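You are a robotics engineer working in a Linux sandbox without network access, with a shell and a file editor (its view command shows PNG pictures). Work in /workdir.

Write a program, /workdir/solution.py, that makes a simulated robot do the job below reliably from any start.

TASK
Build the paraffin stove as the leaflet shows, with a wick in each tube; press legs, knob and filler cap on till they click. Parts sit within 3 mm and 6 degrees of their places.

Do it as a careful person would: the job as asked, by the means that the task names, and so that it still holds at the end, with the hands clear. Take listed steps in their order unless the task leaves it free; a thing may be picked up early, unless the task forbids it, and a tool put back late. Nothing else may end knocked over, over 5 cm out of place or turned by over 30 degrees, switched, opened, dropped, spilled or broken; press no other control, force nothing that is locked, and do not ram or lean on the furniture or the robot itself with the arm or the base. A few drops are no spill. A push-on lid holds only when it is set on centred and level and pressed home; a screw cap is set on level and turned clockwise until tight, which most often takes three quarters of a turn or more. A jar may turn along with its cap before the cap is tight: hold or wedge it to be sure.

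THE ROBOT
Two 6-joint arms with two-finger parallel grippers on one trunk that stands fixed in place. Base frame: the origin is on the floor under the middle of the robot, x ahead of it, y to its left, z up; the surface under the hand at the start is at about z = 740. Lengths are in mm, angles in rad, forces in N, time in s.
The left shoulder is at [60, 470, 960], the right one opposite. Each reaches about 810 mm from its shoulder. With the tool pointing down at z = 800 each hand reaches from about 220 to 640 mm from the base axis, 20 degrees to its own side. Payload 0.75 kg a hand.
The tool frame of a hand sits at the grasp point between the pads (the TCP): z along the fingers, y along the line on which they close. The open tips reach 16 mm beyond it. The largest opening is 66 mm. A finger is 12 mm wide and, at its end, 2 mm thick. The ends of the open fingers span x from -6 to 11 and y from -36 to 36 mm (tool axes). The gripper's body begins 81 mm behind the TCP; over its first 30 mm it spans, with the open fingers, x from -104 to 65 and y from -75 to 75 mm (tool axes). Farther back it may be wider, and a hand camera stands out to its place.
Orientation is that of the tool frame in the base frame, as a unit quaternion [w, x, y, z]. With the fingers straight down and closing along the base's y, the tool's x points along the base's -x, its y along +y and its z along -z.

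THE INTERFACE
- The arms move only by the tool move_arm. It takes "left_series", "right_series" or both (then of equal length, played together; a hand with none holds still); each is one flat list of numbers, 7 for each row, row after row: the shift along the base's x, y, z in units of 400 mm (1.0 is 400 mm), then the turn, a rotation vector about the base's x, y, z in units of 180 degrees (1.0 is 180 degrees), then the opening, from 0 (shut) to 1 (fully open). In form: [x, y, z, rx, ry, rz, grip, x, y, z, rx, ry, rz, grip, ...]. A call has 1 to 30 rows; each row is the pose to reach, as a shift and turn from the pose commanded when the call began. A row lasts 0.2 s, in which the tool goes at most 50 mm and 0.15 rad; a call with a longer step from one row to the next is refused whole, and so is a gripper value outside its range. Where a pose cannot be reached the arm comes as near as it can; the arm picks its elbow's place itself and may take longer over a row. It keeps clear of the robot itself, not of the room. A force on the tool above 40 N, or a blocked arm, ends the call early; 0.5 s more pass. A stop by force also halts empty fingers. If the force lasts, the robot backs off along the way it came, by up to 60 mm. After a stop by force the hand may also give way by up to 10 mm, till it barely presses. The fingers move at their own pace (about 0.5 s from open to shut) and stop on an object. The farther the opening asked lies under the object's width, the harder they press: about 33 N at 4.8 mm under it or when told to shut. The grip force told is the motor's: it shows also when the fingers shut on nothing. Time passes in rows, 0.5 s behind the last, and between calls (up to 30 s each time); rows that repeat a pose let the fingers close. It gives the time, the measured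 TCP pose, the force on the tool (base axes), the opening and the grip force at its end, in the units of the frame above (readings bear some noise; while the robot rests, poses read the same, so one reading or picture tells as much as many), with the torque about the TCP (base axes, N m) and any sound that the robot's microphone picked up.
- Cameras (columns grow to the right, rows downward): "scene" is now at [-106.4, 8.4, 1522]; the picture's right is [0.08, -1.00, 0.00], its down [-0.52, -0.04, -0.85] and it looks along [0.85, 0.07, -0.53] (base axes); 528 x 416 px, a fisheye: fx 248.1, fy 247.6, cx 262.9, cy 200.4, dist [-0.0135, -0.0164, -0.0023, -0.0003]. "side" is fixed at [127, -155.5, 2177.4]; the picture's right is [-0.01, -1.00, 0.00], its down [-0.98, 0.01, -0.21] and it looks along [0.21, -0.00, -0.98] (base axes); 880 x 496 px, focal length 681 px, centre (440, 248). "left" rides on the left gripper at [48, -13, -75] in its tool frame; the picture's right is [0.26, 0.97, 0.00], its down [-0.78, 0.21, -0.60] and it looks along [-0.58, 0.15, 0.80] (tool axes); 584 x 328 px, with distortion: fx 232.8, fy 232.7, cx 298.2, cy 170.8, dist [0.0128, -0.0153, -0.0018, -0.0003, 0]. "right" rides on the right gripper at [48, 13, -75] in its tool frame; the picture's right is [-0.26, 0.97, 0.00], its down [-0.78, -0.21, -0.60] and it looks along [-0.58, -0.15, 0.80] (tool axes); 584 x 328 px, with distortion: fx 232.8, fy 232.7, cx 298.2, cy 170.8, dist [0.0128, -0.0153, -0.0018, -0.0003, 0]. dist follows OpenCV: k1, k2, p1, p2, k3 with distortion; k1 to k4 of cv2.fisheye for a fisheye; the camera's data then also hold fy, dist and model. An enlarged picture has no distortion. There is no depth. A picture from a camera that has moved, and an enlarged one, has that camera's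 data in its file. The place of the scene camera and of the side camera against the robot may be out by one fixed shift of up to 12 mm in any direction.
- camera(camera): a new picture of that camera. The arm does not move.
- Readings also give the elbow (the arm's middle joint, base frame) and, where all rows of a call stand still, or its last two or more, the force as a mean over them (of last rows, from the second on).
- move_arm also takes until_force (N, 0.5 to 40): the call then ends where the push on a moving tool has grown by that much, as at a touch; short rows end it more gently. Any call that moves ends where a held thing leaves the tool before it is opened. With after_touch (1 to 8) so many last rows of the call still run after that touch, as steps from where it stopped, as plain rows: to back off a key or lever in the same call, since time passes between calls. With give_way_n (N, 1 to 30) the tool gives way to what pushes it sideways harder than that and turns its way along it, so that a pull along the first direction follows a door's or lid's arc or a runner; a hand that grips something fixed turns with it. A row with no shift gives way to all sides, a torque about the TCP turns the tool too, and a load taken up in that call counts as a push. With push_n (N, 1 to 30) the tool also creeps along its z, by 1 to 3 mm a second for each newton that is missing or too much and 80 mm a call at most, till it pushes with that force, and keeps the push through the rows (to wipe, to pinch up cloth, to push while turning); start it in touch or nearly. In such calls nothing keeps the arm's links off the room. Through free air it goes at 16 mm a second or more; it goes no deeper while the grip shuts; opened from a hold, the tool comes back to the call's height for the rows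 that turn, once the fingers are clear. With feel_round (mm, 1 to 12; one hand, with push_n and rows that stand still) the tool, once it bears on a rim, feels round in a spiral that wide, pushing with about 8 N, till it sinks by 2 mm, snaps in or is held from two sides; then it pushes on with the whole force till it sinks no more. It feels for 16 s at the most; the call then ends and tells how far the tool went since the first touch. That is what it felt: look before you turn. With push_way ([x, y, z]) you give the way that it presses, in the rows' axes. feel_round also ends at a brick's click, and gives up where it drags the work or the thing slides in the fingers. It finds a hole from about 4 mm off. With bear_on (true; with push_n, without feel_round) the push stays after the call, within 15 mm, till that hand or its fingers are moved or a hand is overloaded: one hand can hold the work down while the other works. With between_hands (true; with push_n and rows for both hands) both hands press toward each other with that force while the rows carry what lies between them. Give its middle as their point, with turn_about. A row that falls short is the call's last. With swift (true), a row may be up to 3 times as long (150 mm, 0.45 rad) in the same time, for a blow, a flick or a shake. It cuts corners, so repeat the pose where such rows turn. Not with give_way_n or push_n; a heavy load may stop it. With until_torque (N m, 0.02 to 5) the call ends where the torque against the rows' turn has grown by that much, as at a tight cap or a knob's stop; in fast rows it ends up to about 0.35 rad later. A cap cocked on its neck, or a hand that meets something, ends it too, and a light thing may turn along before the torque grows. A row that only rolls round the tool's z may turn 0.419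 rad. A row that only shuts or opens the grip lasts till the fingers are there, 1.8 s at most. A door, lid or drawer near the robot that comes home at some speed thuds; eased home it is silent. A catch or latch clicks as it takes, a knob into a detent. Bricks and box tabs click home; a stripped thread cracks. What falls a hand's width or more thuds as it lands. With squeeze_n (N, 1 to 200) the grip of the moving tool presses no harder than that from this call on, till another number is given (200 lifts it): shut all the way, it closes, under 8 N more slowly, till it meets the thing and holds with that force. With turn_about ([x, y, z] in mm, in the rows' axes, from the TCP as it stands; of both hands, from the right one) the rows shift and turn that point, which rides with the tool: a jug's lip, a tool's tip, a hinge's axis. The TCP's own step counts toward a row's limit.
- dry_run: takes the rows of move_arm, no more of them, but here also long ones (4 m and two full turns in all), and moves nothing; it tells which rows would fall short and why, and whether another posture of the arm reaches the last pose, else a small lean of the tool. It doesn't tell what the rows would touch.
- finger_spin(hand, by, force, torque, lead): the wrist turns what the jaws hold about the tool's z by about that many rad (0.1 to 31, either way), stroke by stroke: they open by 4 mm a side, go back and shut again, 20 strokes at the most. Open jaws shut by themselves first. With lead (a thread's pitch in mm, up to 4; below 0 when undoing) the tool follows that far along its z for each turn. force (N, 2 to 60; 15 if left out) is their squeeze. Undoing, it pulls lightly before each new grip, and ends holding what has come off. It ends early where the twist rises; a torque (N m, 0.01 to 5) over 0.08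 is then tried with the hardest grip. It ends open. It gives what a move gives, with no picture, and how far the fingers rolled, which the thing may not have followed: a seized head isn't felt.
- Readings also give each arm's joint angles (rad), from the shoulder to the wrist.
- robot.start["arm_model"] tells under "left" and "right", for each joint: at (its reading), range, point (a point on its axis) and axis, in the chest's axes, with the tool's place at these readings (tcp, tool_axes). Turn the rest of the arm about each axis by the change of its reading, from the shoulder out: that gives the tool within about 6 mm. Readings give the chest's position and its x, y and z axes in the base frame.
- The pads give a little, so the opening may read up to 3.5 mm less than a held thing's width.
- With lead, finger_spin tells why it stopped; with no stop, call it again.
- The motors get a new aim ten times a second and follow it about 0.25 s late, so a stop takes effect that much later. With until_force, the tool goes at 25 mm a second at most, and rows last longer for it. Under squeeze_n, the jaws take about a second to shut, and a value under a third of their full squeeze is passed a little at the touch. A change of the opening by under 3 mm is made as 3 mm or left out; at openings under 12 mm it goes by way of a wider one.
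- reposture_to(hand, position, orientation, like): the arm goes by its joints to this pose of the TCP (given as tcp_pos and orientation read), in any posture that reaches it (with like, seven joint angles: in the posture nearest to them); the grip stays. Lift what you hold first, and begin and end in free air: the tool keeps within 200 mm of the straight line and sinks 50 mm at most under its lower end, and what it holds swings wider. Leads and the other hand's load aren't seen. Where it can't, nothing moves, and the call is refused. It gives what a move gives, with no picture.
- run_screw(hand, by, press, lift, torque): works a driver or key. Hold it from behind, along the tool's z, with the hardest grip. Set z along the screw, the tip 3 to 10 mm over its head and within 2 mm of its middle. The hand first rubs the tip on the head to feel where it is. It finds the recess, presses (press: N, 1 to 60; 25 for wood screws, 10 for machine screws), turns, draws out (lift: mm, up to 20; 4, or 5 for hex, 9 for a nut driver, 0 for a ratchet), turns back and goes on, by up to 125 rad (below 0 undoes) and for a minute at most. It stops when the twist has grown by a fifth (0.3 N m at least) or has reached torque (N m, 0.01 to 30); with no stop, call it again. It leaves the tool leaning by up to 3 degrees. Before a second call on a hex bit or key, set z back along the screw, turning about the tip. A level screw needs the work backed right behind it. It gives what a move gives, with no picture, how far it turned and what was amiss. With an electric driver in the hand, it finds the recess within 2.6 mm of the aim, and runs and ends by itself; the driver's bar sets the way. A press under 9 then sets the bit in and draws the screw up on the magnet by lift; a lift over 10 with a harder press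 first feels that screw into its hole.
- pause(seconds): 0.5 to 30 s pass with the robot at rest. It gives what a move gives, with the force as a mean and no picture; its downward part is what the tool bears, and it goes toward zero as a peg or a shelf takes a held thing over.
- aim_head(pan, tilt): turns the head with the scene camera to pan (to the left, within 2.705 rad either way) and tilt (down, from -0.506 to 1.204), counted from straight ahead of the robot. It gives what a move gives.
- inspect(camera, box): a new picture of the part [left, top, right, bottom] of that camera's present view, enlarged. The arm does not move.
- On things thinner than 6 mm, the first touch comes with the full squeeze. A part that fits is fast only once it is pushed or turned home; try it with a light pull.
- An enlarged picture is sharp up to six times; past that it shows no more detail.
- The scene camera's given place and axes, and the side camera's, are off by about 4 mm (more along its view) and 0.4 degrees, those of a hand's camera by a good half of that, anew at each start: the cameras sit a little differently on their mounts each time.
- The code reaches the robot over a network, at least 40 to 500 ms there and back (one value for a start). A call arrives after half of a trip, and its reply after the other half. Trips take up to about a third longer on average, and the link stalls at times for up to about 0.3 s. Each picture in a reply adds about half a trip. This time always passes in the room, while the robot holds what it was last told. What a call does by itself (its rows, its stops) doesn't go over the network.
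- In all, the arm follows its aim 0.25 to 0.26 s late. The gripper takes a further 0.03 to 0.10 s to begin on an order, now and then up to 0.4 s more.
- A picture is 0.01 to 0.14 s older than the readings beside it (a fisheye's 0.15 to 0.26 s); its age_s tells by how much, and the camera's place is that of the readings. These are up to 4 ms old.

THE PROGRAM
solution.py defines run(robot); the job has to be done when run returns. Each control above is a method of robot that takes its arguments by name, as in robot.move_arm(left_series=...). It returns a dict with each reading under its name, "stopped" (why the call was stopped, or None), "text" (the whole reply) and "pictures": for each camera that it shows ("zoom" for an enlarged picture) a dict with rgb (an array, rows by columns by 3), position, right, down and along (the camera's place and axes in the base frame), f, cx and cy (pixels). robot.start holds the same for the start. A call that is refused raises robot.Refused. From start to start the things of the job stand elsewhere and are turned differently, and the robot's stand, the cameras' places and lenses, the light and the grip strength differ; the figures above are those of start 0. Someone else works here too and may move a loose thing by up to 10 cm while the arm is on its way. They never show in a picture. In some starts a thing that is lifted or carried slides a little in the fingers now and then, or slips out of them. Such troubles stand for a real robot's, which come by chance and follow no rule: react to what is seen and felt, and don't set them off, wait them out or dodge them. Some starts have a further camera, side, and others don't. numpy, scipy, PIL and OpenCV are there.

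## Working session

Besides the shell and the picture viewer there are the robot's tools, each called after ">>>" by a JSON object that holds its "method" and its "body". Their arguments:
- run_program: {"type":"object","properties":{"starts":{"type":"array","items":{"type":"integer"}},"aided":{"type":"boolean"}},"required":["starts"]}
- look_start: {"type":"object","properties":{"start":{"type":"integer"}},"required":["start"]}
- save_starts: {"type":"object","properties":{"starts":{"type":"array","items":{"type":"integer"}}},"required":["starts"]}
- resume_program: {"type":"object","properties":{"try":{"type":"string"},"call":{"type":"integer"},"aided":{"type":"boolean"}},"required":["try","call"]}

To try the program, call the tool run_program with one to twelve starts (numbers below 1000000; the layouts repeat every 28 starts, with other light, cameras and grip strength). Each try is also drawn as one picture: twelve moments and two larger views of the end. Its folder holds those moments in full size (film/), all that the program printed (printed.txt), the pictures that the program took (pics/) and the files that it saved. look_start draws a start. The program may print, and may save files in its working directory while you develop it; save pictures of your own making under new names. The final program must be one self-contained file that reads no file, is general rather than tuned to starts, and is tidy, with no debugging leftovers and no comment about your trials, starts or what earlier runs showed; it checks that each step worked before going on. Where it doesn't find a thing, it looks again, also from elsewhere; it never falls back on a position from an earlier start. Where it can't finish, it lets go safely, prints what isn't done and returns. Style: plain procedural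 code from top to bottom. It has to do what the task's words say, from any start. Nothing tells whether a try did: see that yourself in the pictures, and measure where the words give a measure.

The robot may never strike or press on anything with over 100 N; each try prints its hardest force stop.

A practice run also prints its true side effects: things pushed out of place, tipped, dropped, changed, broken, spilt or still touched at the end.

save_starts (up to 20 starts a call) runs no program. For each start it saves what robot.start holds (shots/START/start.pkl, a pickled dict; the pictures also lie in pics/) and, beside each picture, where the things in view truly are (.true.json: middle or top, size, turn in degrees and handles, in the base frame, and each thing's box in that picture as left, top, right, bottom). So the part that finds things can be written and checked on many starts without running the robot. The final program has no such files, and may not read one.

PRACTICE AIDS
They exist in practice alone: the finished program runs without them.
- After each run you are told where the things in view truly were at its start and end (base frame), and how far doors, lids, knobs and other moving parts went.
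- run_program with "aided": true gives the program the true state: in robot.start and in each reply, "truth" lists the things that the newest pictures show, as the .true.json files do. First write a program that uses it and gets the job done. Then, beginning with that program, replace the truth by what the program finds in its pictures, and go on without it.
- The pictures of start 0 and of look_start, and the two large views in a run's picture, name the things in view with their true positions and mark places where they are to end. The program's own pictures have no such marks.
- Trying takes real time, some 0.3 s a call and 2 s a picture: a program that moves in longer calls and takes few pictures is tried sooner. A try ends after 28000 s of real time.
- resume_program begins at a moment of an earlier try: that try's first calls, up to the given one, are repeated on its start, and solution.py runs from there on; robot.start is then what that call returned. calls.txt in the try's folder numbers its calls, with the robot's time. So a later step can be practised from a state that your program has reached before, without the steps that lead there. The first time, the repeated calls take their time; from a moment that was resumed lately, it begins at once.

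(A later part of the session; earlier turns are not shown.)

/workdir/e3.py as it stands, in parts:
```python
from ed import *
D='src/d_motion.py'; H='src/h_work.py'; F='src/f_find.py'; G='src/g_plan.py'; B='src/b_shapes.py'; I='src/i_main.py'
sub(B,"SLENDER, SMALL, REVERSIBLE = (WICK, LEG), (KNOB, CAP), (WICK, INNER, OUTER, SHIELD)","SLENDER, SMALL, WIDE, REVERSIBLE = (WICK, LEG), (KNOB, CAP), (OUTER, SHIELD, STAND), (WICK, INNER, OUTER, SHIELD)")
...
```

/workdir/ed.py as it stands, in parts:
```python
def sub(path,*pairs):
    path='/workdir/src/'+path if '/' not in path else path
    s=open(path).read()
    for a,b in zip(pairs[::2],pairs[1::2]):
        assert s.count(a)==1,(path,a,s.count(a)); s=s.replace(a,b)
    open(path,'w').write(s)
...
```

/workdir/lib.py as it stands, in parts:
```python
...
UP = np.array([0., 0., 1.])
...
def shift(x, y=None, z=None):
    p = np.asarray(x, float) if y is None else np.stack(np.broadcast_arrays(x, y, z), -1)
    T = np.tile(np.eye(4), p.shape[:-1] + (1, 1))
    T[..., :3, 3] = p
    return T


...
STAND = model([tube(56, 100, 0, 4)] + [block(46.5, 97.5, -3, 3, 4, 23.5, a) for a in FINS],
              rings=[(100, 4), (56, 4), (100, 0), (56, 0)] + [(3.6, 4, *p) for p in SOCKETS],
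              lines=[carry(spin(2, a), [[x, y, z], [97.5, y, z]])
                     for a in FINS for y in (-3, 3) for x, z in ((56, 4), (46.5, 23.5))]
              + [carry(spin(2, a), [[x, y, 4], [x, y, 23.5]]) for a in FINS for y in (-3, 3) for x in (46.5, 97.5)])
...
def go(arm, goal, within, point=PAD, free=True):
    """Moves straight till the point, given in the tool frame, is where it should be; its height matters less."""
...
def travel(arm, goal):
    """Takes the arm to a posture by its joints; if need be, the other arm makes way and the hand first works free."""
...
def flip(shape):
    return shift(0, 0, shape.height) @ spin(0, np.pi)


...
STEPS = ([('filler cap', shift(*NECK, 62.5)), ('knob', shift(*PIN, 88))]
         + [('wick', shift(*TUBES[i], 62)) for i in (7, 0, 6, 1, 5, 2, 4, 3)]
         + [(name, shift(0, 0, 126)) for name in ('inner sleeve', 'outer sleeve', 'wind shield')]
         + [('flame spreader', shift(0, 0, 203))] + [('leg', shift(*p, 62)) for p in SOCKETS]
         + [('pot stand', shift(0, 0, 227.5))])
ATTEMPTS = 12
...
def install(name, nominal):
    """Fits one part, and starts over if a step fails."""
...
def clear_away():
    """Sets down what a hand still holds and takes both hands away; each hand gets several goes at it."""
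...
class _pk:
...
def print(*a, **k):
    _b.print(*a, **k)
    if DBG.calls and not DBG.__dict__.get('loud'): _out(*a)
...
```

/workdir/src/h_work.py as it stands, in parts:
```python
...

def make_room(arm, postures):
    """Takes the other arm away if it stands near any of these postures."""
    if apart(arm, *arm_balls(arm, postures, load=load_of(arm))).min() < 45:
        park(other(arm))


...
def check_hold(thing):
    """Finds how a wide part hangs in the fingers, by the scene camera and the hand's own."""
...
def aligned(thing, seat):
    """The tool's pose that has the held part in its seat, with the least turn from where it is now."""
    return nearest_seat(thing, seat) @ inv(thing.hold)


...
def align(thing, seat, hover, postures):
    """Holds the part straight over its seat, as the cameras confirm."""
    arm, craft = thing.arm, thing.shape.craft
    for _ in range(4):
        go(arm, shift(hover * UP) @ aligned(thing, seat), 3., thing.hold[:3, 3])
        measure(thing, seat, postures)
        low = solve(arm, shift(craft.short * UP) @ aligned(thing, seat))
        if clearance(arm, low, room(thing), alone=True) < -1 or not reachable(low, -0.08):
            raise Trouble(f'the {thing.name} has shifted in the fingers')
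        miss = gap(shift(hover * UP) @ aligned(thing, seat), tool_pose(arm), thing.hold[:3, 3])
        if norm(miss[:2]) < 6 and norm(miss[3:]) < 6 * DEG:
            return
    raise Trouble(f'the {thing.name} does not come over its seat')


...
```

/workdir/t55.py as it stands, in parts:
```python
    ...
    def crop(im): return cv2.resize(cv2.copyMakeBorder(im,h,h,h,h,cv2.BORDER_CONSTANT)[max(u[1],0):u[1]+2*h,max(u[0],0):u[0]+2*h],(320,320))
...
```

View /workdir/runs/041_start140/film.png

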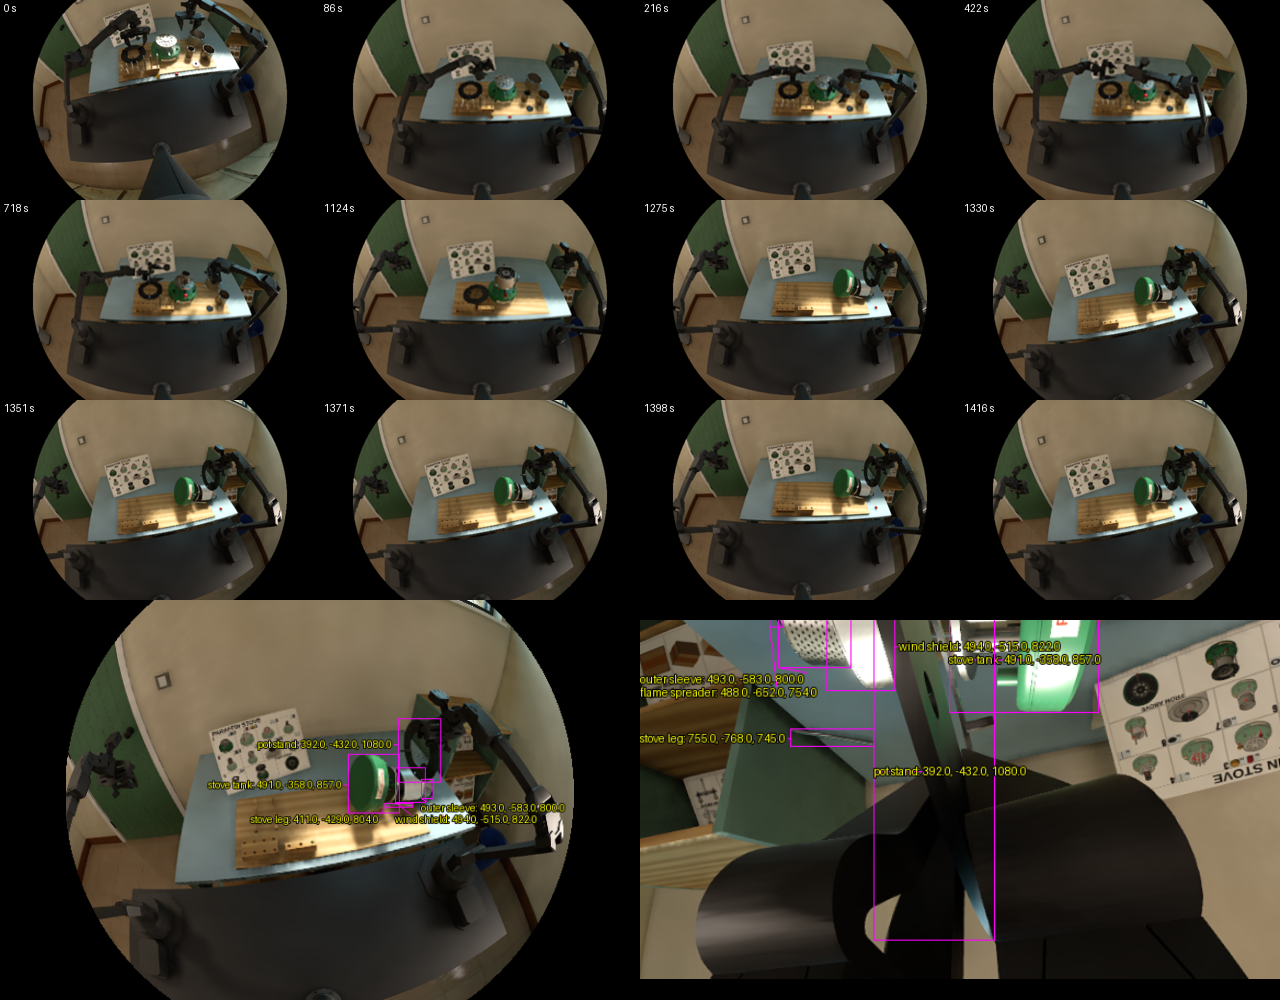

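View /workdir/runs/039_start152/film.png

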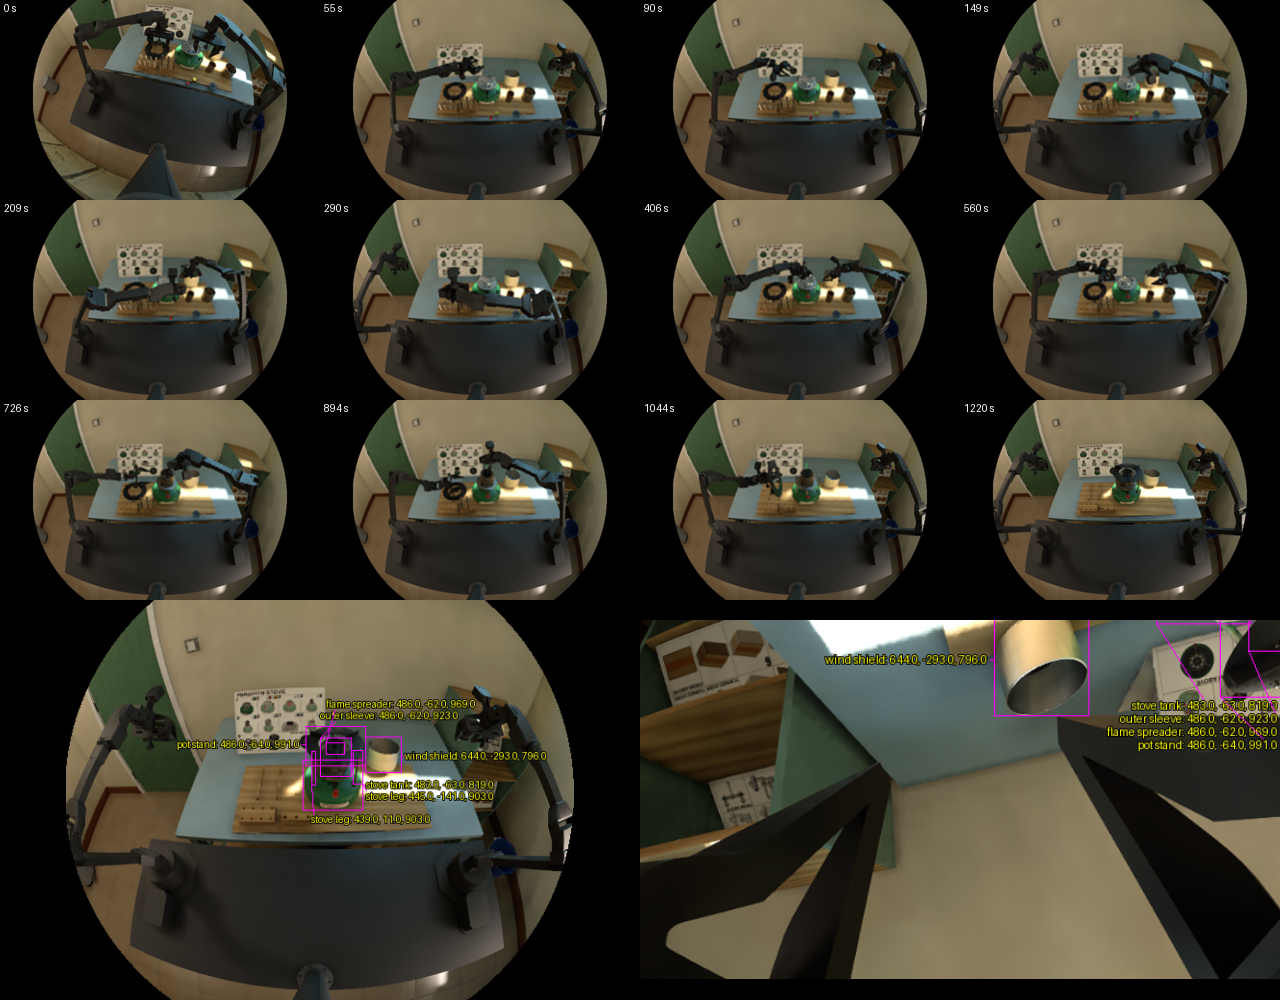

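View /workdir/runs/040_start166/film.png

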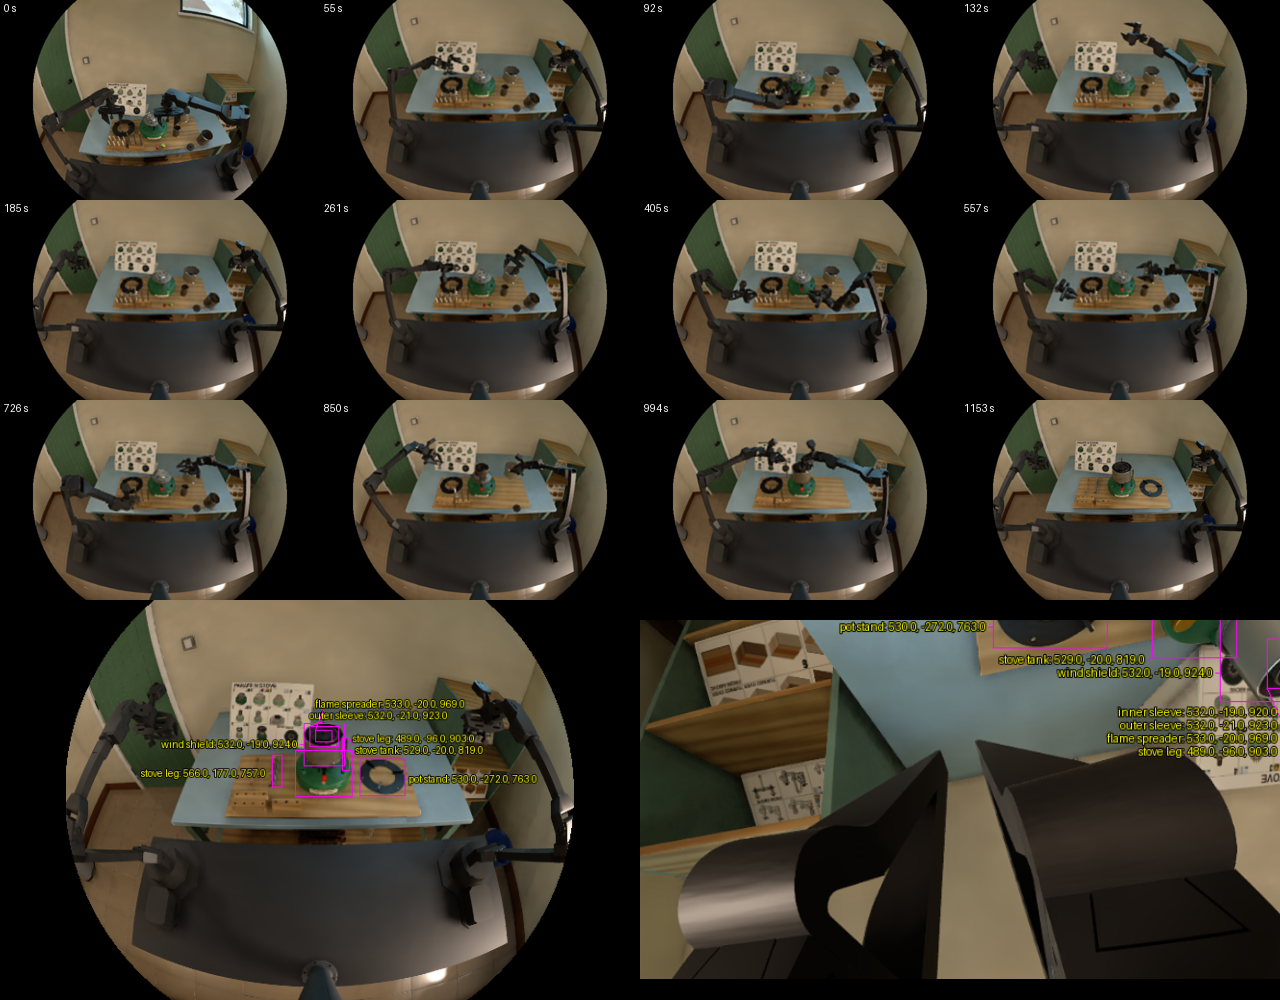

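```bash
cd /workdir; grep -v "sc 0\.[0-3]" runs/041_start140/say.txt | cut -c1-150 | awk '!/fit.*STAND \[7[0-3]/' | head -90
```

```text
[675]   fit1 STAND [675] sc 0.71 n 179 [ 2.69  1.42 -0.74] [ 0.31 -0.34  0.36]
[677]   fit2 STAND [675, 677] sc 0.70 n 322 [ 0.15 -0.14 -0.13] [-0.03 -0.02 -0.  ]
[682] pick_up pot stand left 0.8 t0d h-4 width 43.5 [1.7, 0.1, -3.9]
[692]   fit3 STAND [691, 692] sc 0.62 n 501 [ 0.7   5.23 -3.05] [-3.27 -1.47 -1.89]
[692]   fit4 STAND [691, 692] sc 0.64 n 495 [ 0.52  4.79 -2.94] [-3.08 -1.47 -1.69]
[692]   fit5 STAND [691, 692] sc 0.62 n 501 [ 0.96  5.43 -2.85] [-3.25 -1.29 -1.96]
[692]   fit6 STAND [691, 692] sc 0.63 n 501 [ 0.99  5.48 -2.87] [-3.23 -1.29 -1.96]
[696]   fit7 STAND [696] sc 0.64 n 95 [-0.69  2.65 -1.53] [-0.39 -0.3  -0.14]
[698]   fit8 STAND [696, 698] sc 0.68 n 172 [ 0.04 -0.61 -0.07] [-0.38  0.1   0.22]
[705] pick_up pot stand right -0.3 t180d h8 width 43.2 [-1.5, -1.5, -0.1]
turned 1.0
plan True
[721]   fit9 BOARD [716, 717, 718, 719, 720, 721] sc 0.89 n 290 [-0.9   0.26  0.06] [-0.   -0.    0.07]
[721]   fit10 BOARD [716, 717, 718, 719, 720, 721] sc 0.89 n 290 [-0.91  0.25  0.06] [-0.   -0.    0.07]
[721] search_fallen pot stand [449.  37. 777.] [-0.07 -0.11 -0.99] 5
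[730] examine pot stand [452.  38. 775.] [-0.05 -0.11 -0.99]
[740] pick_up pot stand left -0.1 t165u h5 width 44.5 [0.8, -2.1, -3.9]
[741]   fit40 STOVE [741] sc 0.78 n 560 [ 0.33 -0.3  -0.  ] [ 0.    0.   -0.68]
[749]   fit41 STAND [748, 749] sc 0.66 n 334 [-0.49 -1.72 -2.58] [ 2.51  1.42 -0.06]
[749]   fit42 STAND [748, 749] sc 0.66 n 334 [-0.5  -1.73 -2.6 ] [ 2.51  1.41 -0.06]
[749]   fit43 STAND [748, 749] sc 0.66 n 335 [-0.5  -1.74 -2.6 ] [ 2.5   1.43 -0.06]
[749]   fit44 STAND [748, 749] sc 0.68 n 334 [-0.54 -2.1  -2.68] [ 2.42  1.54 -0.34]
[754]   fit45 STAND [754] sc 0.67 n 201 [-2.15  1.22  0.1 ] [-0.52 -0.76  0.63]
[756]   fit46 STAND [754, 756] sc 0.69 n 344 [-0.07 -0.04 -0.05] [ 0.08 -0.07  0.08]
[761] pick_up pot stand right -3.1 t0u h-1 width 44.5 [-2.6, -1.0, 0.5]
[762]   fit47 STOVE [762] sc 0.76 n 888 [ 0.32 -0.   -0.  ] [ 0.   -0.    0.06]
[771]   fit48 STOVE [771] sc 0.71 n 546 [-0.4   0.65 -0.34] [0.16 0.19 0.4 ]
[772]   fit49 STOVE [772] sc 0.53 n 110 [-0.63  1.28  0.26] [ 0.45 -0.51  0.09]
[776]   fit52 STAND [771, 772] sc 0.55 n 457 [ 6.92 -3.43 -8.69] [-9.65  4.33 -3.56]
[776]   fit53 STAND [771, 772] sc 0.60 n 466 [ 7.37 -3.41 -8.27] [-10.17   5.4   -3.68]
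[776] measure [ 6.14 -5.21 16.87] [5.16 9.6 ]
[782]   fit54 STOVE [782] sc 0.65 n 555 [ 1.33  0.01 -1.39] [-0.04 -0.38  0.14]
[783]   fit55 STOVE [783] sc 0.62 n 118 [-0.84  0.71 -0.05] [ 0.1  -0.32  0.  ]
[784]   fit58 STAND [782, 783] sc 0.42 n 497 [  0.49  -0.86 -12.73] [-11.25   3.15  -0.55]
[784]   fit59 STAND [782, 783] sc 0.68 n 506 [-3.68 -1.57 -8.46] [-13.52   3.05  -1.66]
[784] measure [-3.95 -2.18 16.21] [ 2.93 12.63]
trying again: the pot stand has shifted in the fingers
[785]   fit60 STOVE [785] sc 0.72 n 609 [-0.58  0.53 -0.  ] [ 0.   -0.    0.64]
[789] SOUND heard: pop
[799]   fit65 STAND [799] sc -0.01 n 183 [ 1.11  2.57 -1.82] [-1.4   1.08 -0.7 ]
trying again: the pot stand cannot be made out in the other hand
trying again: the stove is no longer where it was
[805] SOUND heard: thud, thud, thud, thud
[806] SOUND heard: thud
trying again: the tank was not found
trying again: the tank was not found
trying again: the tank was not found
trying again: the tank was not found
trying again: the tank was not found
trying again: the tank was not found
trying again: the tank was not found
trying again: the tank was not found
 line 2349, in guarded
    try: job(Spy(robot))
         ~~~^^^^^^^^^^^^
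  File "solution.py", line 2424, in job
    install(*STEPS[-1]); print('the stove is built'); clear_away()
    ~~~~~~~^^^^^^^^^^^^
  File "solution.py", line 2382, in install
    _install(name, nominal); say('=== DONE', name, len(WORLD.built) - 1, 'time', DBG.now, 'real', _time.time() - DBG.t0); save_state(f's{len(WORLD.bui
    ~~~~~~~~^^^^^^^^^^^^^^^
  File "solution.py", line 2239, in install
    raise Trouble(f'the {name} could not be fitted')
<run_path>.Trouble: the pot stand could not be fitted

[949] real time 2483.76 {'reposture_to': 397, 'move_arm': 233, 'inspect': 229, 'aim_head': 90, 'camera': 20} fits 95.8
```

```bash
cd /workdir && cp sol_clean_038.py solution.py; sed -n '755,806p' runs/041_start140/calls.txt | tr '\n' ';'; echo; ls runs/041_start140/pics | grep png | tr '\n' ' '; python3 - <<'EOF'
import lib
from lib import *
log,fits,_=lib._pk.load(open('runs/041_start140/log.pkl','rb'))
for i,(n,kw,r) in enumerate(log):
    c=671+i
    if 756<=c<=800 and 'right_tcp_pos' in r: print(c,n,kw.get('hand') or [k for k in kw][0][:5],r['right_tcp_pos'],r['right_wrist_force'],r['right_ft_torque'],r['right_grip_width'])
EOF
python3 - <<'EOF'
from PIL import Image
im=Image.new('RGB',(1280,400))
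for i,s in enumerate((152,166)): im.paste(Image.open(f'/workdir/runs/036_start{s}/film.png').crop((0,600,640,1000)),(640*i,0))
im.save('/tmp/orig.png')
EOF
```

```text
755 1187.6 s move_arm;756 1187.8 s inspect;757 1189.8 s move_arm;758 1191.5 s move_arm;759 1193.2 s move_arm;760 1195.5 s move_arm;761 1197.5 s reposture_to;762 1197.7 s inspect;763 1200.1 s reposture_to;764 1201.8 s reposture_to;765 1203.6 s reposture_to;766 1205.1 s reposture_to;767 1206.1 s reposture_to;768 1207.5 s move_arm;769 1208.8 s move_arm;770 1210.1 s move_arm;771 1210.2 s inspect;772 1210.7 s inspect;773 1212.5 s reposture_to;774 1213.9 s reposture_to;775 1215.6 s move_arm;776 1215.7 s inspect;777 1218.1 s move_arm;778 1219.3 s move_arm;779 1220.6 s move_arm;780 1221.9 s move_arm;781 1223.2 s move_arm;782 1223.3 s inspect;783 1223.7 s inspect;784 1224.3 s inspect;785 1225.1 s inspect;786 1229.1 s reposture_to;787 1230.5 s reposture_to;788 1231.5 s reposture_to;789 1232.8 s reposture_to;790 1233.7 s reposture_to;791 1234.9 s move_arm;792 1235.0 s inspect;793 1235.3 s inspect;794 1238.2 s reposture_to;795 1239.7 s reposture_to;796 1241.0 s reposture_to;797 1242.4 s reposture_to;798 1244.1 s move_arm;799 1244.2 s inspect;800 1245.7 s move_arm;801 1245.9 s inspect;802 1247.4 s reposture_to;803 1249.4 s reposture_to;804 1251.4 s reposture_to;805 1253.4 s reposture_to;806 1254.6 s aim_head;
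1000_zoom.png 1002_scene.png 1003_zoom.png 1004_zoom.png 1005_zoom.png 1006_zoom.png 1008_scene.png 1009_zoom.png 1010_zoom.png 1011_zoom.png 1012_zoom.png 732_zoom.png 734_zoom.png 750_zoom.png 751_zoom.png 755_zoom.png 757_zoom.png 775_zoom.png 776_zoom.png 777_zoom.png 778_zoom.png 779_zoom.png 780_zoom.png 785_zoom.png 790_zoom.png 793_zoom.png 795_zoom.png 801_zoom.png 808_zoom.png 809_zoom.png 815_zoom.png 817_zoom.png 823_zoom.png 832_zoom.png 833_zoom.png 837_zoom.png 843_zoom.png 844_zoom.png 845_zoom.png 846_zoom.png 853_zoom.png 854_zoom.png 861_zoom.png 863_zoom.png 870_scene.png 871_zoom.png 872_zoom.png 873_zoom.png 874_zoom.png 876_scene.png 877_zoom.png 878_zoom.png 879_zoom.png 880_zoom.png 882_scene.png 883_zoom.png 884_zoom.png 885_zoom.png 886_zoom.png 888_scene.png 889_zoom.png 890_zoom.png 891_zoom.png 892_zoom.png 894_scene.png 895_zoom.png 896_zoom.png 897_zoom.png 898_zoom.png 900_scene.png 901_zoom.png 902_zoom.png 903_zoom.png 904_zoom.png 906_scene.png 907_zoom.png 908_zoom.png 909_zoom.png 910_zoom.png 912_scene.png 913_zoom.png 914_zoom.png 915_zoom.png 916_zoom.png 918_scene.png 919_zoom.png 920_zoom.png 921_zoom.png 922_zoom.png 924_scene.png 925_zoom.png 926_zoom.png 927_zoom.png 928_zoom.png 930_scene.png 931_zoom.png 932_zoom.png 933_zoom.png 934_zoom.png 936_scene.png 937_zoom.png 938_zoom.png 939_zoom.png 940_zoom.png 942_scene.png 943_zoom.png 944_zoom.png 945_zoom.png 946_zoom.png 948_scene.png 949_zoom.png 950_zoom.png 951_zoom.png 952_zoom.png 954_scene.png 955_zoom.png 956_zoom.png 957_zoom.png 958_zoom.png 960_scene.png 961_zoom.png 962_zoom.png 963_zoom.png 964_zoom.png 966_scene.png 967_zoom.png 968_zoom.png 969_zoom.png 970_zoom.png 972_scene.png 973_zoom.png 974_zoom.png 975_zoom.png 976_zoom.png 978_scene.png 979_zoom.png 980_zoom.png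 981_zoom.png 982_zoom.png 984_scene.png 985_zoom.png 986_zoom.png 987_zoom.png 988_zoom.png 990_scene.png 991_zoom.png 992_zoom.png 993_zoom.png 994_zoom.png 996_scene.png 997_zoom.png 998_zoom.png 999_zoom.png 757 move_arm right [463.6, -12.1, 1137.8] [-0.5, -1.0, -0.8] [-0.05, -0.08, 0.05] 57.1
758 move_arm right [463.2, -11.8, 1137.7] [-3.7, -1.8, -0.4] [-0.09, -0.03, -0.03] 44.5
759 move_arm left_ [463.3, -11.8, 1137.8] [-2.3, -1.3, -0.8] [-0.02, -0.04, -0.02] 44.5
760 move_arm left_ [463.4, -11.9, 1137.7] [-2.2, -1.6, 0.0] [0.04, -0.03, -0.02] 44.5
761 reposture_to left [463.5, -11.9, 1137.6] [-2.6, -1.0, 0.5] [0.02, -0.05, 0.01] 44.5
763 reposture_to right [576.3, -42.9, 1140.0] [1.1, -1.2, -9.8] [-0.08, -0.39, 0.26] 44.5
764 reposture_to right [592.1, -115.1, 1103.0] [3.4, 0.9, -8.3] [0.04, -0.26, 0.15] 44.5
765 reposture_to right [497.0, -170.6, 1078.4] [8.3, 5.6, -1.4] [-0.09, -0.28, 0.05] 44.2
766 reposture_to right [396.5, -212.1, 1083.0] [0.8, 1.3, -8.0] [-0.06, -0.19, 0.02] 43.9
767 reposture_to right [452.2, -244.3, 1035.2] [1.3, 2.3, 3.8] [-0.26, 0.39, -0.06] 43.2
768 move_arm right [454.1, -243.8, 1014.5] [-0.4, -0.3, -3.0] [0.49, -0.69, 0.0] 40.8
769 move_arm right [453.1, -244.5, 1013.1] [-7.2, -3.7, -6.7] [0.29, -0.46, 0.0] 41.1
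770 move_arm right [452.6, -244.7, 1011.9] [-5.5, -2.6, -5.3] [0.33, -0.16, 0.0] 41.1
773 reposture_to left [452.8, -244.9, 1012.3] [-2.6, -1.7, -4.5] [0.15, -0.14, 0.0] 41.1
774 reposture_to left [452.8, -244.9, 1012.4] [-2.2, -0.9, -3.9] [0.14, -0.12, -0.01] 41.1
775 move_arm left_ [452.8, -245.1, 1012.6] [-3.8, -1.0, -3.6] [0.13, -0.14, 0.0] 41.1
777 move_arm right [449.1, -240.9, 1003.5] [-2.7, 0.8, -3.4] [-0.03, -0.22, -0.2] 37.4
778 move_arm right [450.2, -240.8, 1003.8] [-5.3, -2.4, -2.4] [0.61, -0.4, -0.15] 37.4
779 move_arm right [450.5, -241.1, 1002.8] [2.6, 2.3, 2.3] [0.73, -0.5, -0.08] 37.4
780 move_arm right [450.5, -241.1, 1002.8] [-0.8, 1.0, 2.1] [0.51, -0.32, -0.16] 37.4
781 move_arm right [450.4, -241.1, 1002.8] [2.7, 1.9, 4.0] [0.31, -0.07, -0.06] 37.4
786 reposture_to left [450.4, -241.2, 1002.8] [1.6, 1.5, 3.1] [0.39, -0.04, -0.15] 37.4
787 reposture_to left [450.4, -241.2, 1002.8] [1.9, 1.0, 3.6] [0.33, 0.0, -0.15] 37.4
788 reposture_to right [444.9, -206.9, 1016.1] [-11.7, -12.2, -8.6] [-0.68, 0.14, -0.16] 35.7
789 reposture_to right [354.7, -17.5, 1068.8] [0.0, -3.7, 1.1] [0.66, -0.51, 0.02] 11.2
790 reposture_to right [354.1, -16.3, 1070.3] [8.3, 7.3, 14.3] [0.95, -0.68, -0.04] 9.5
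791 move_arm right [359.4, -18.5, 1076.7] [2.1, -2.1, 1.8] [0.74, -0.49, 0.0] 7.1
794 reposture_to left [360.2, -19.1, 1079.4] [3.6, 1.4, 5.2] [0.85, -0.58, -0.06] 5.8
795 reposture_to left [360.4, -19.2, 1079.5] [4.6, 1.6, 2.9] [0.9, -0.56, -0.06] 5.8
796 reposture_to left [360.5, -19.3, 1079.6] [4.7, 2.6, 2.0] [0.91, -0.59, -0.03] 5.8
797 reposture_to left [360.5, -19.3, 1079.6] [4.1, 1.6, 2.8] [0.96, -0.6, -0.02] 5.8
798 move_arm left_ [360.6, -19.4, 1079.6] [4.7, 0.7, 4.7] [0.94, -0.61, -0.04] 5.8
800 move_arm left_ [360.7, -19.4, 1079.7] [4.8, 1.5, 3.5] [0.96, -0.6, -0.05] 5.8
```

View /tmp/orig.png

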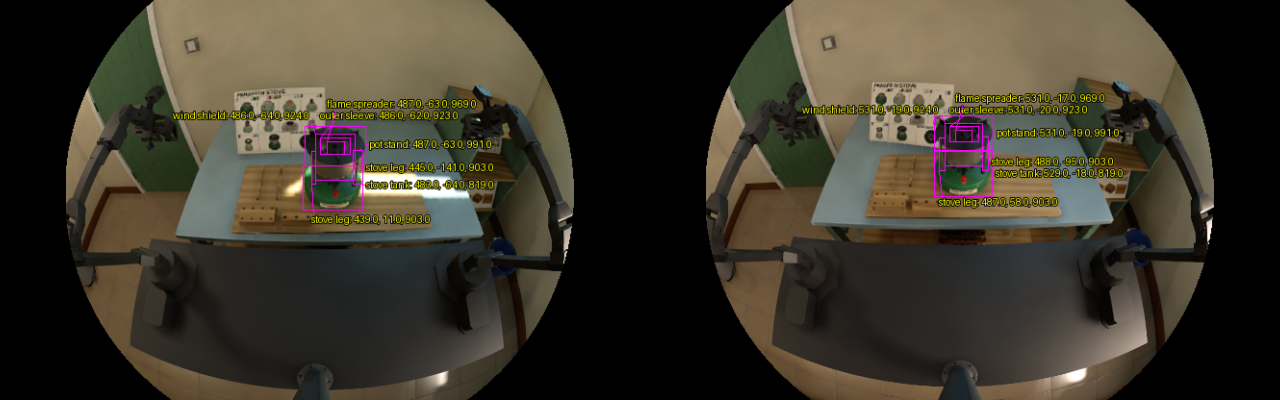

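```bash
cd /workdir && cat > /tmp/p4.py <<'EOF'
from ed import *
sub('h_work.py','''    """Holds the part straight over its seat, as the cameras confirm."""
    arm, craft = thing.arm, thing.shape.craft
    for _ in range(4):
        go(arm, shift(hover * UP) @ aligned(thing, seat), 3., thing.hold[:3, 3])
''','''    """Holds the part straight over its seat, as the cameras confirm. If that fails, the way out is straight up."""
    arm, craft = thing.arm, thing.shape.craft
    for _ in range(4):
        arm.retreat = shift(craft.start * UP) @ aligned(thing, seat)
        go(arm, shift(hover * UP) @ aligned(thing, seat), 3., thing.hold[:3, 3])
''',
'''    make_room(arm, postures)
    travel(arm, postures[0])
    for hover in''','''    make_room(arm, postures)
    travel(arm, postures[0])
    if thing.shape is STAND:
        check_hold(thing)
    for hover in''')
EOF
PYTHONPATH=. python3 /tmp/p4.py; grep -n "def check_hold" -A10 src/h_work.py; for d in runs/03[016]*/say.txt; do awk '/pick_up pot stand/{g=$5" "$7" "$8" "$10} /measure/ && g && !p {print FILENAME, g, $0; p=1}' $d; done | cut -c6-140
```

```text
125:def check_hold(thing):
126-    """Finds how a wide part hangs in the fingers, by the scene camera and the hand's own."""
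127-    tool, pose = tool_pose(thing.arm), pose_of(thing)
128-    pics = [zoom(arm, carry(pose, thing.shape.beads), 25) for arm in (None, thing.arm)]
129-    pics[0].doubt = 2.5
130-    fits = [fit(thing.shape, pose, play_in(tool, wide), pics, screens(thing)) for wide in (1, 3, 3, 5)]
131-    seen = max(fits, key=lambda s: s.score * s.count / (s.count + 30))
132-    if seen.score > 0.4 and seen.count > 60:
133-        thing.hold = inv(tool) @ seen.pose
134-
135-
030_start36/say.txt left t28u h-1 45.2 [677] measure [ 1.15  0.12 21.99] [-0.58  0.73]
030_start38/say.txt right t90d h2 2.8 [783] measure [-0.84 -1.2  21.05] [1.91 0.25]
030_start40/say.txt right t90d h2 2.9 [806] measure [-4.88  0.36 21.11] [1.22 0.73]
030_start42/say.txt right t90d h2 2.6 [660] measure [-0.62  1.61 20.95] [0.63 0.35]
030_start44/say.txt right t90u h2 2.8 [679] measure [ 3.95 -8.09 20.25] [-0.29  0.68]
030_start45/say.txt right t90d h2 2.8 [668] measure [ 4.33  3.59 20.83] [-0.18  2.06]
030_start49/say.txt left t0d h-1 44.9 [685] measure [-0.99 -0.38 21.27] [-0.17  0.56]
030_start51/say.txt left t28u h-1 45.2 [690] measure [ 0.87 -0.66 25.02] [-0.52  1.02]
030_start52/say.txt right t90d h2 2.9 [691] measure [ 1.06  1.67 21.99] [ 0.93 -0.2 ]
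030_start53/say.txt right t90d h2 2.6 [656] measure [ 3.27 -0.9  23.27] [-0.81  0.81]
030_start54/say.txt right t90u h2 2.9 [744] measure [ 2.57 -4.61 21.38] [-0.18  1.  ]
031_start38/say.txt right t90d h2 2.8 [665] measure [ 4.26 -1.22 23.06] [-0.03  0.58]
031_start40/say.txt right t90d h2 2.9 [636] measure [-12.8    6.9   23.35] [0.77 0.67]
031_start46/say.txt right t90u h2 2.8 [700] measure [-0.76 -2.3  20.6 ] [0.45 1.2 ]
031_start54/say.txt right t90u h2 2.9 [716] measure [ 2.32 -4.62 20.27] [-0.08  0.86]
031_start55/say.txt left t28u h-1 45.0 [670] measure [-0.82 -0.32 22.04] [0.35 0.98]
031_start70/say.txt right t90u h2 2.8 [712] measure [ 0.79 -5.5  21.72] [-0.46  0.24]
031_start74/say.txt left t40u h-1 45.5 [644] measure [ 3.1   3.76 21.16] [0.11 0.53]
036_start134/say.txt left t90d h2 2.7 [748] measure [-3.19  0.49 20.99] [ 0.84 -0.8 ]
036_start140/say.txt right t90d h2 2.7 [712] measure [-4.4   0.05 19.74] [0.86 0.37]
036_start152/say.txt right t90d h2 2.8 [733] measure [-2.4  -5.84 19.8 ] [-0.1   1.36]
036_start166/say.txt right t90d h2 3.0 [769] measure [-2.13 -5.19 20.69] [-0.1   0.97]
```

```bash
cd /workdir && PYTHONPATH=. python3 - <<'EOF'
from ed import *
sub('h_work.py','''    if thing.shape is STAND:
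        check_hold(thing)
    for hover in''','''    if thing.shape is STAND and thing.tumbled:
        check_hold(thing)
    for hover in''')
sub('./dev/flip.py',"        install(*STEPS[-1]); print('the stove is built'); clear_away()\n","""        global ATTEMPTS; ATTEMPTS = 6
        try: install(*STEPS[-1]); print('the stove is built')
        except Trouble as e: print('stopped', e)
        clear_away()
""")
EOF
./build.sh dev/flip.py
```

```text
(no output)
```

>>> {"method": "resume_program", "body": {"try": "036_start140", "call": 670}}

```text
start 140: the program ran to its end; ended at 1220 s after 114 calls; force stops 0; side effects: none; picture: runs/042_start140/film.png
truly, at the start (base frame, mm): stove tank middle [482.0, -171.0, 819.0], turned -90.0 degrees; glass fibre wick middle [320.0, 164.0, 793.0], turned -90.0 degrees; glass fibre wick middle [320.0, 128.0, 793.0], turned -90.0 degrees; glass fibre wick middle [320.0, 92.0, 793.0], turned -90.0 degrees; glass fibre wick middle [320.0, 56.0, 793.0], turned -90.0 degrees; glass fibre wick middle [365.0, 164.0, 793.0], turned -90.0 degrees; glass fibre wick middle [365.0, 128.0, 793.0], turned -90.0 degrees; glass fibre wick middle [365.0, 92.0, 793.0], turned -90.0 degrees; glass fibre wick middle [365.0, 56.0, 793.0], turned -90.0 degrees; inner sleeve middle [415.0, -346.0, 794.0], turned -90.0 degrees; outer sleeve middle [398.0, -492.0, 797.0], turned 93.0 degrees; wind shield middle [579.0, -466.0, 798.0], turned 98.0 degrees; flame spreader middle [325.0, -371.0, 766.0], turned -90.0 degrees; pot stand middle [510.0, 84.0, 775.0], turned -90.0 degrees; stove leg middle [320.0, 4.0, 840.0], turned -90.0 degrees; stove leg middle [320.0, -36.0, 840.0], turned -90.0 degrees
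truly, at the end (base frame, mm): stove tank middle [482.0, -171.0, 819.0], turned -90.0 degrees; glass fibre wick middle [521.0, -185.0, 855.0], turned -119.0 degrees; glass fibre wick middle [450.0, -156.0, 855.0], turned -106.0 degrees; inner sleeve middle [485.0, -172.0, 920.0], turned -75.0 degrees; outer sleeve middle [486.0, -171.0, 923.0], turned 121.0 degrees; wind shield middle [486.0, -171.0, 924.0], turned 127.0 degrees; flame spreader middle [486.0, -172.0, 969.0], turned -60.0 degrees; pot stand middle [484.0, -171.0, 991.0], turned 150.0 degrees; stove leg middle [441.0, -247.0, 903.0], turned -116.0 degrees; stove leg middle [441.0, -95.0, 903.0], turned -101.0 degrees; stove leg middle [573.0, -171.0, 903.0], turned -120.0 degrees; filler cap middle [531.0, -250.0, 822.0], turned -90.0 degrees; lever knob middle [377.0, -171.0, 853.0], turned -96.0 degrees
(np.float64(1.8169456435528768), '/workdir/runs/036_start140/s17_670.state')
turned 1.0
plan True
the stove is built
```

```bash
cd /workdir && cp sol_clean_038.py solution.py; d=$(ls -d runs/04*_start140 | tail -1); grep -v "  fit" $d/say.txt | cut -c1-170
```

```text
[680] pick_up pot stand left 0.8 t0d h-4 width 43.2 [-2.6, 3.3, -4.2]
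[701] pick_up pot stand right -0.4 t180d h8 width 43.2 [-1.7, -0.6, -0.5]
turned 1.0
plan True
[716] search_fallen pot stand [447.  31. 789.] [ 0.06 -0.14 -0.99] 8
[726] examine pot stand [450.  32. 787.] [ 0.07 -0.14 -0.99]
[735] pick_up pot stand left 0.7 t165u h8 width 43.9 [1.1, 0.3, -4.4]
[759] pick_up pot stand right -2.9 t0d h-1 width 44.9 [-1.1, -0.6, 0.7]
[773] measure [ 2.1  -0.57 22.24] [-0.6  -0.22]
[775] enter True [0.42 0.71 3.33] [-0.26  0.03] [4.8, 3.8, -1.4]
[780] seated True pot stand [-0.98 -0.19 -1.62] [-0.16 -0.89]
[780] === DONE pot stand 18 time 1213.4 real 309.74
[780] state s18_780
the stove is built
[783] real time 314.53 {'reposture_to': 124, 'move_arm': 104, 'inspect': 19} fits 7.3
```

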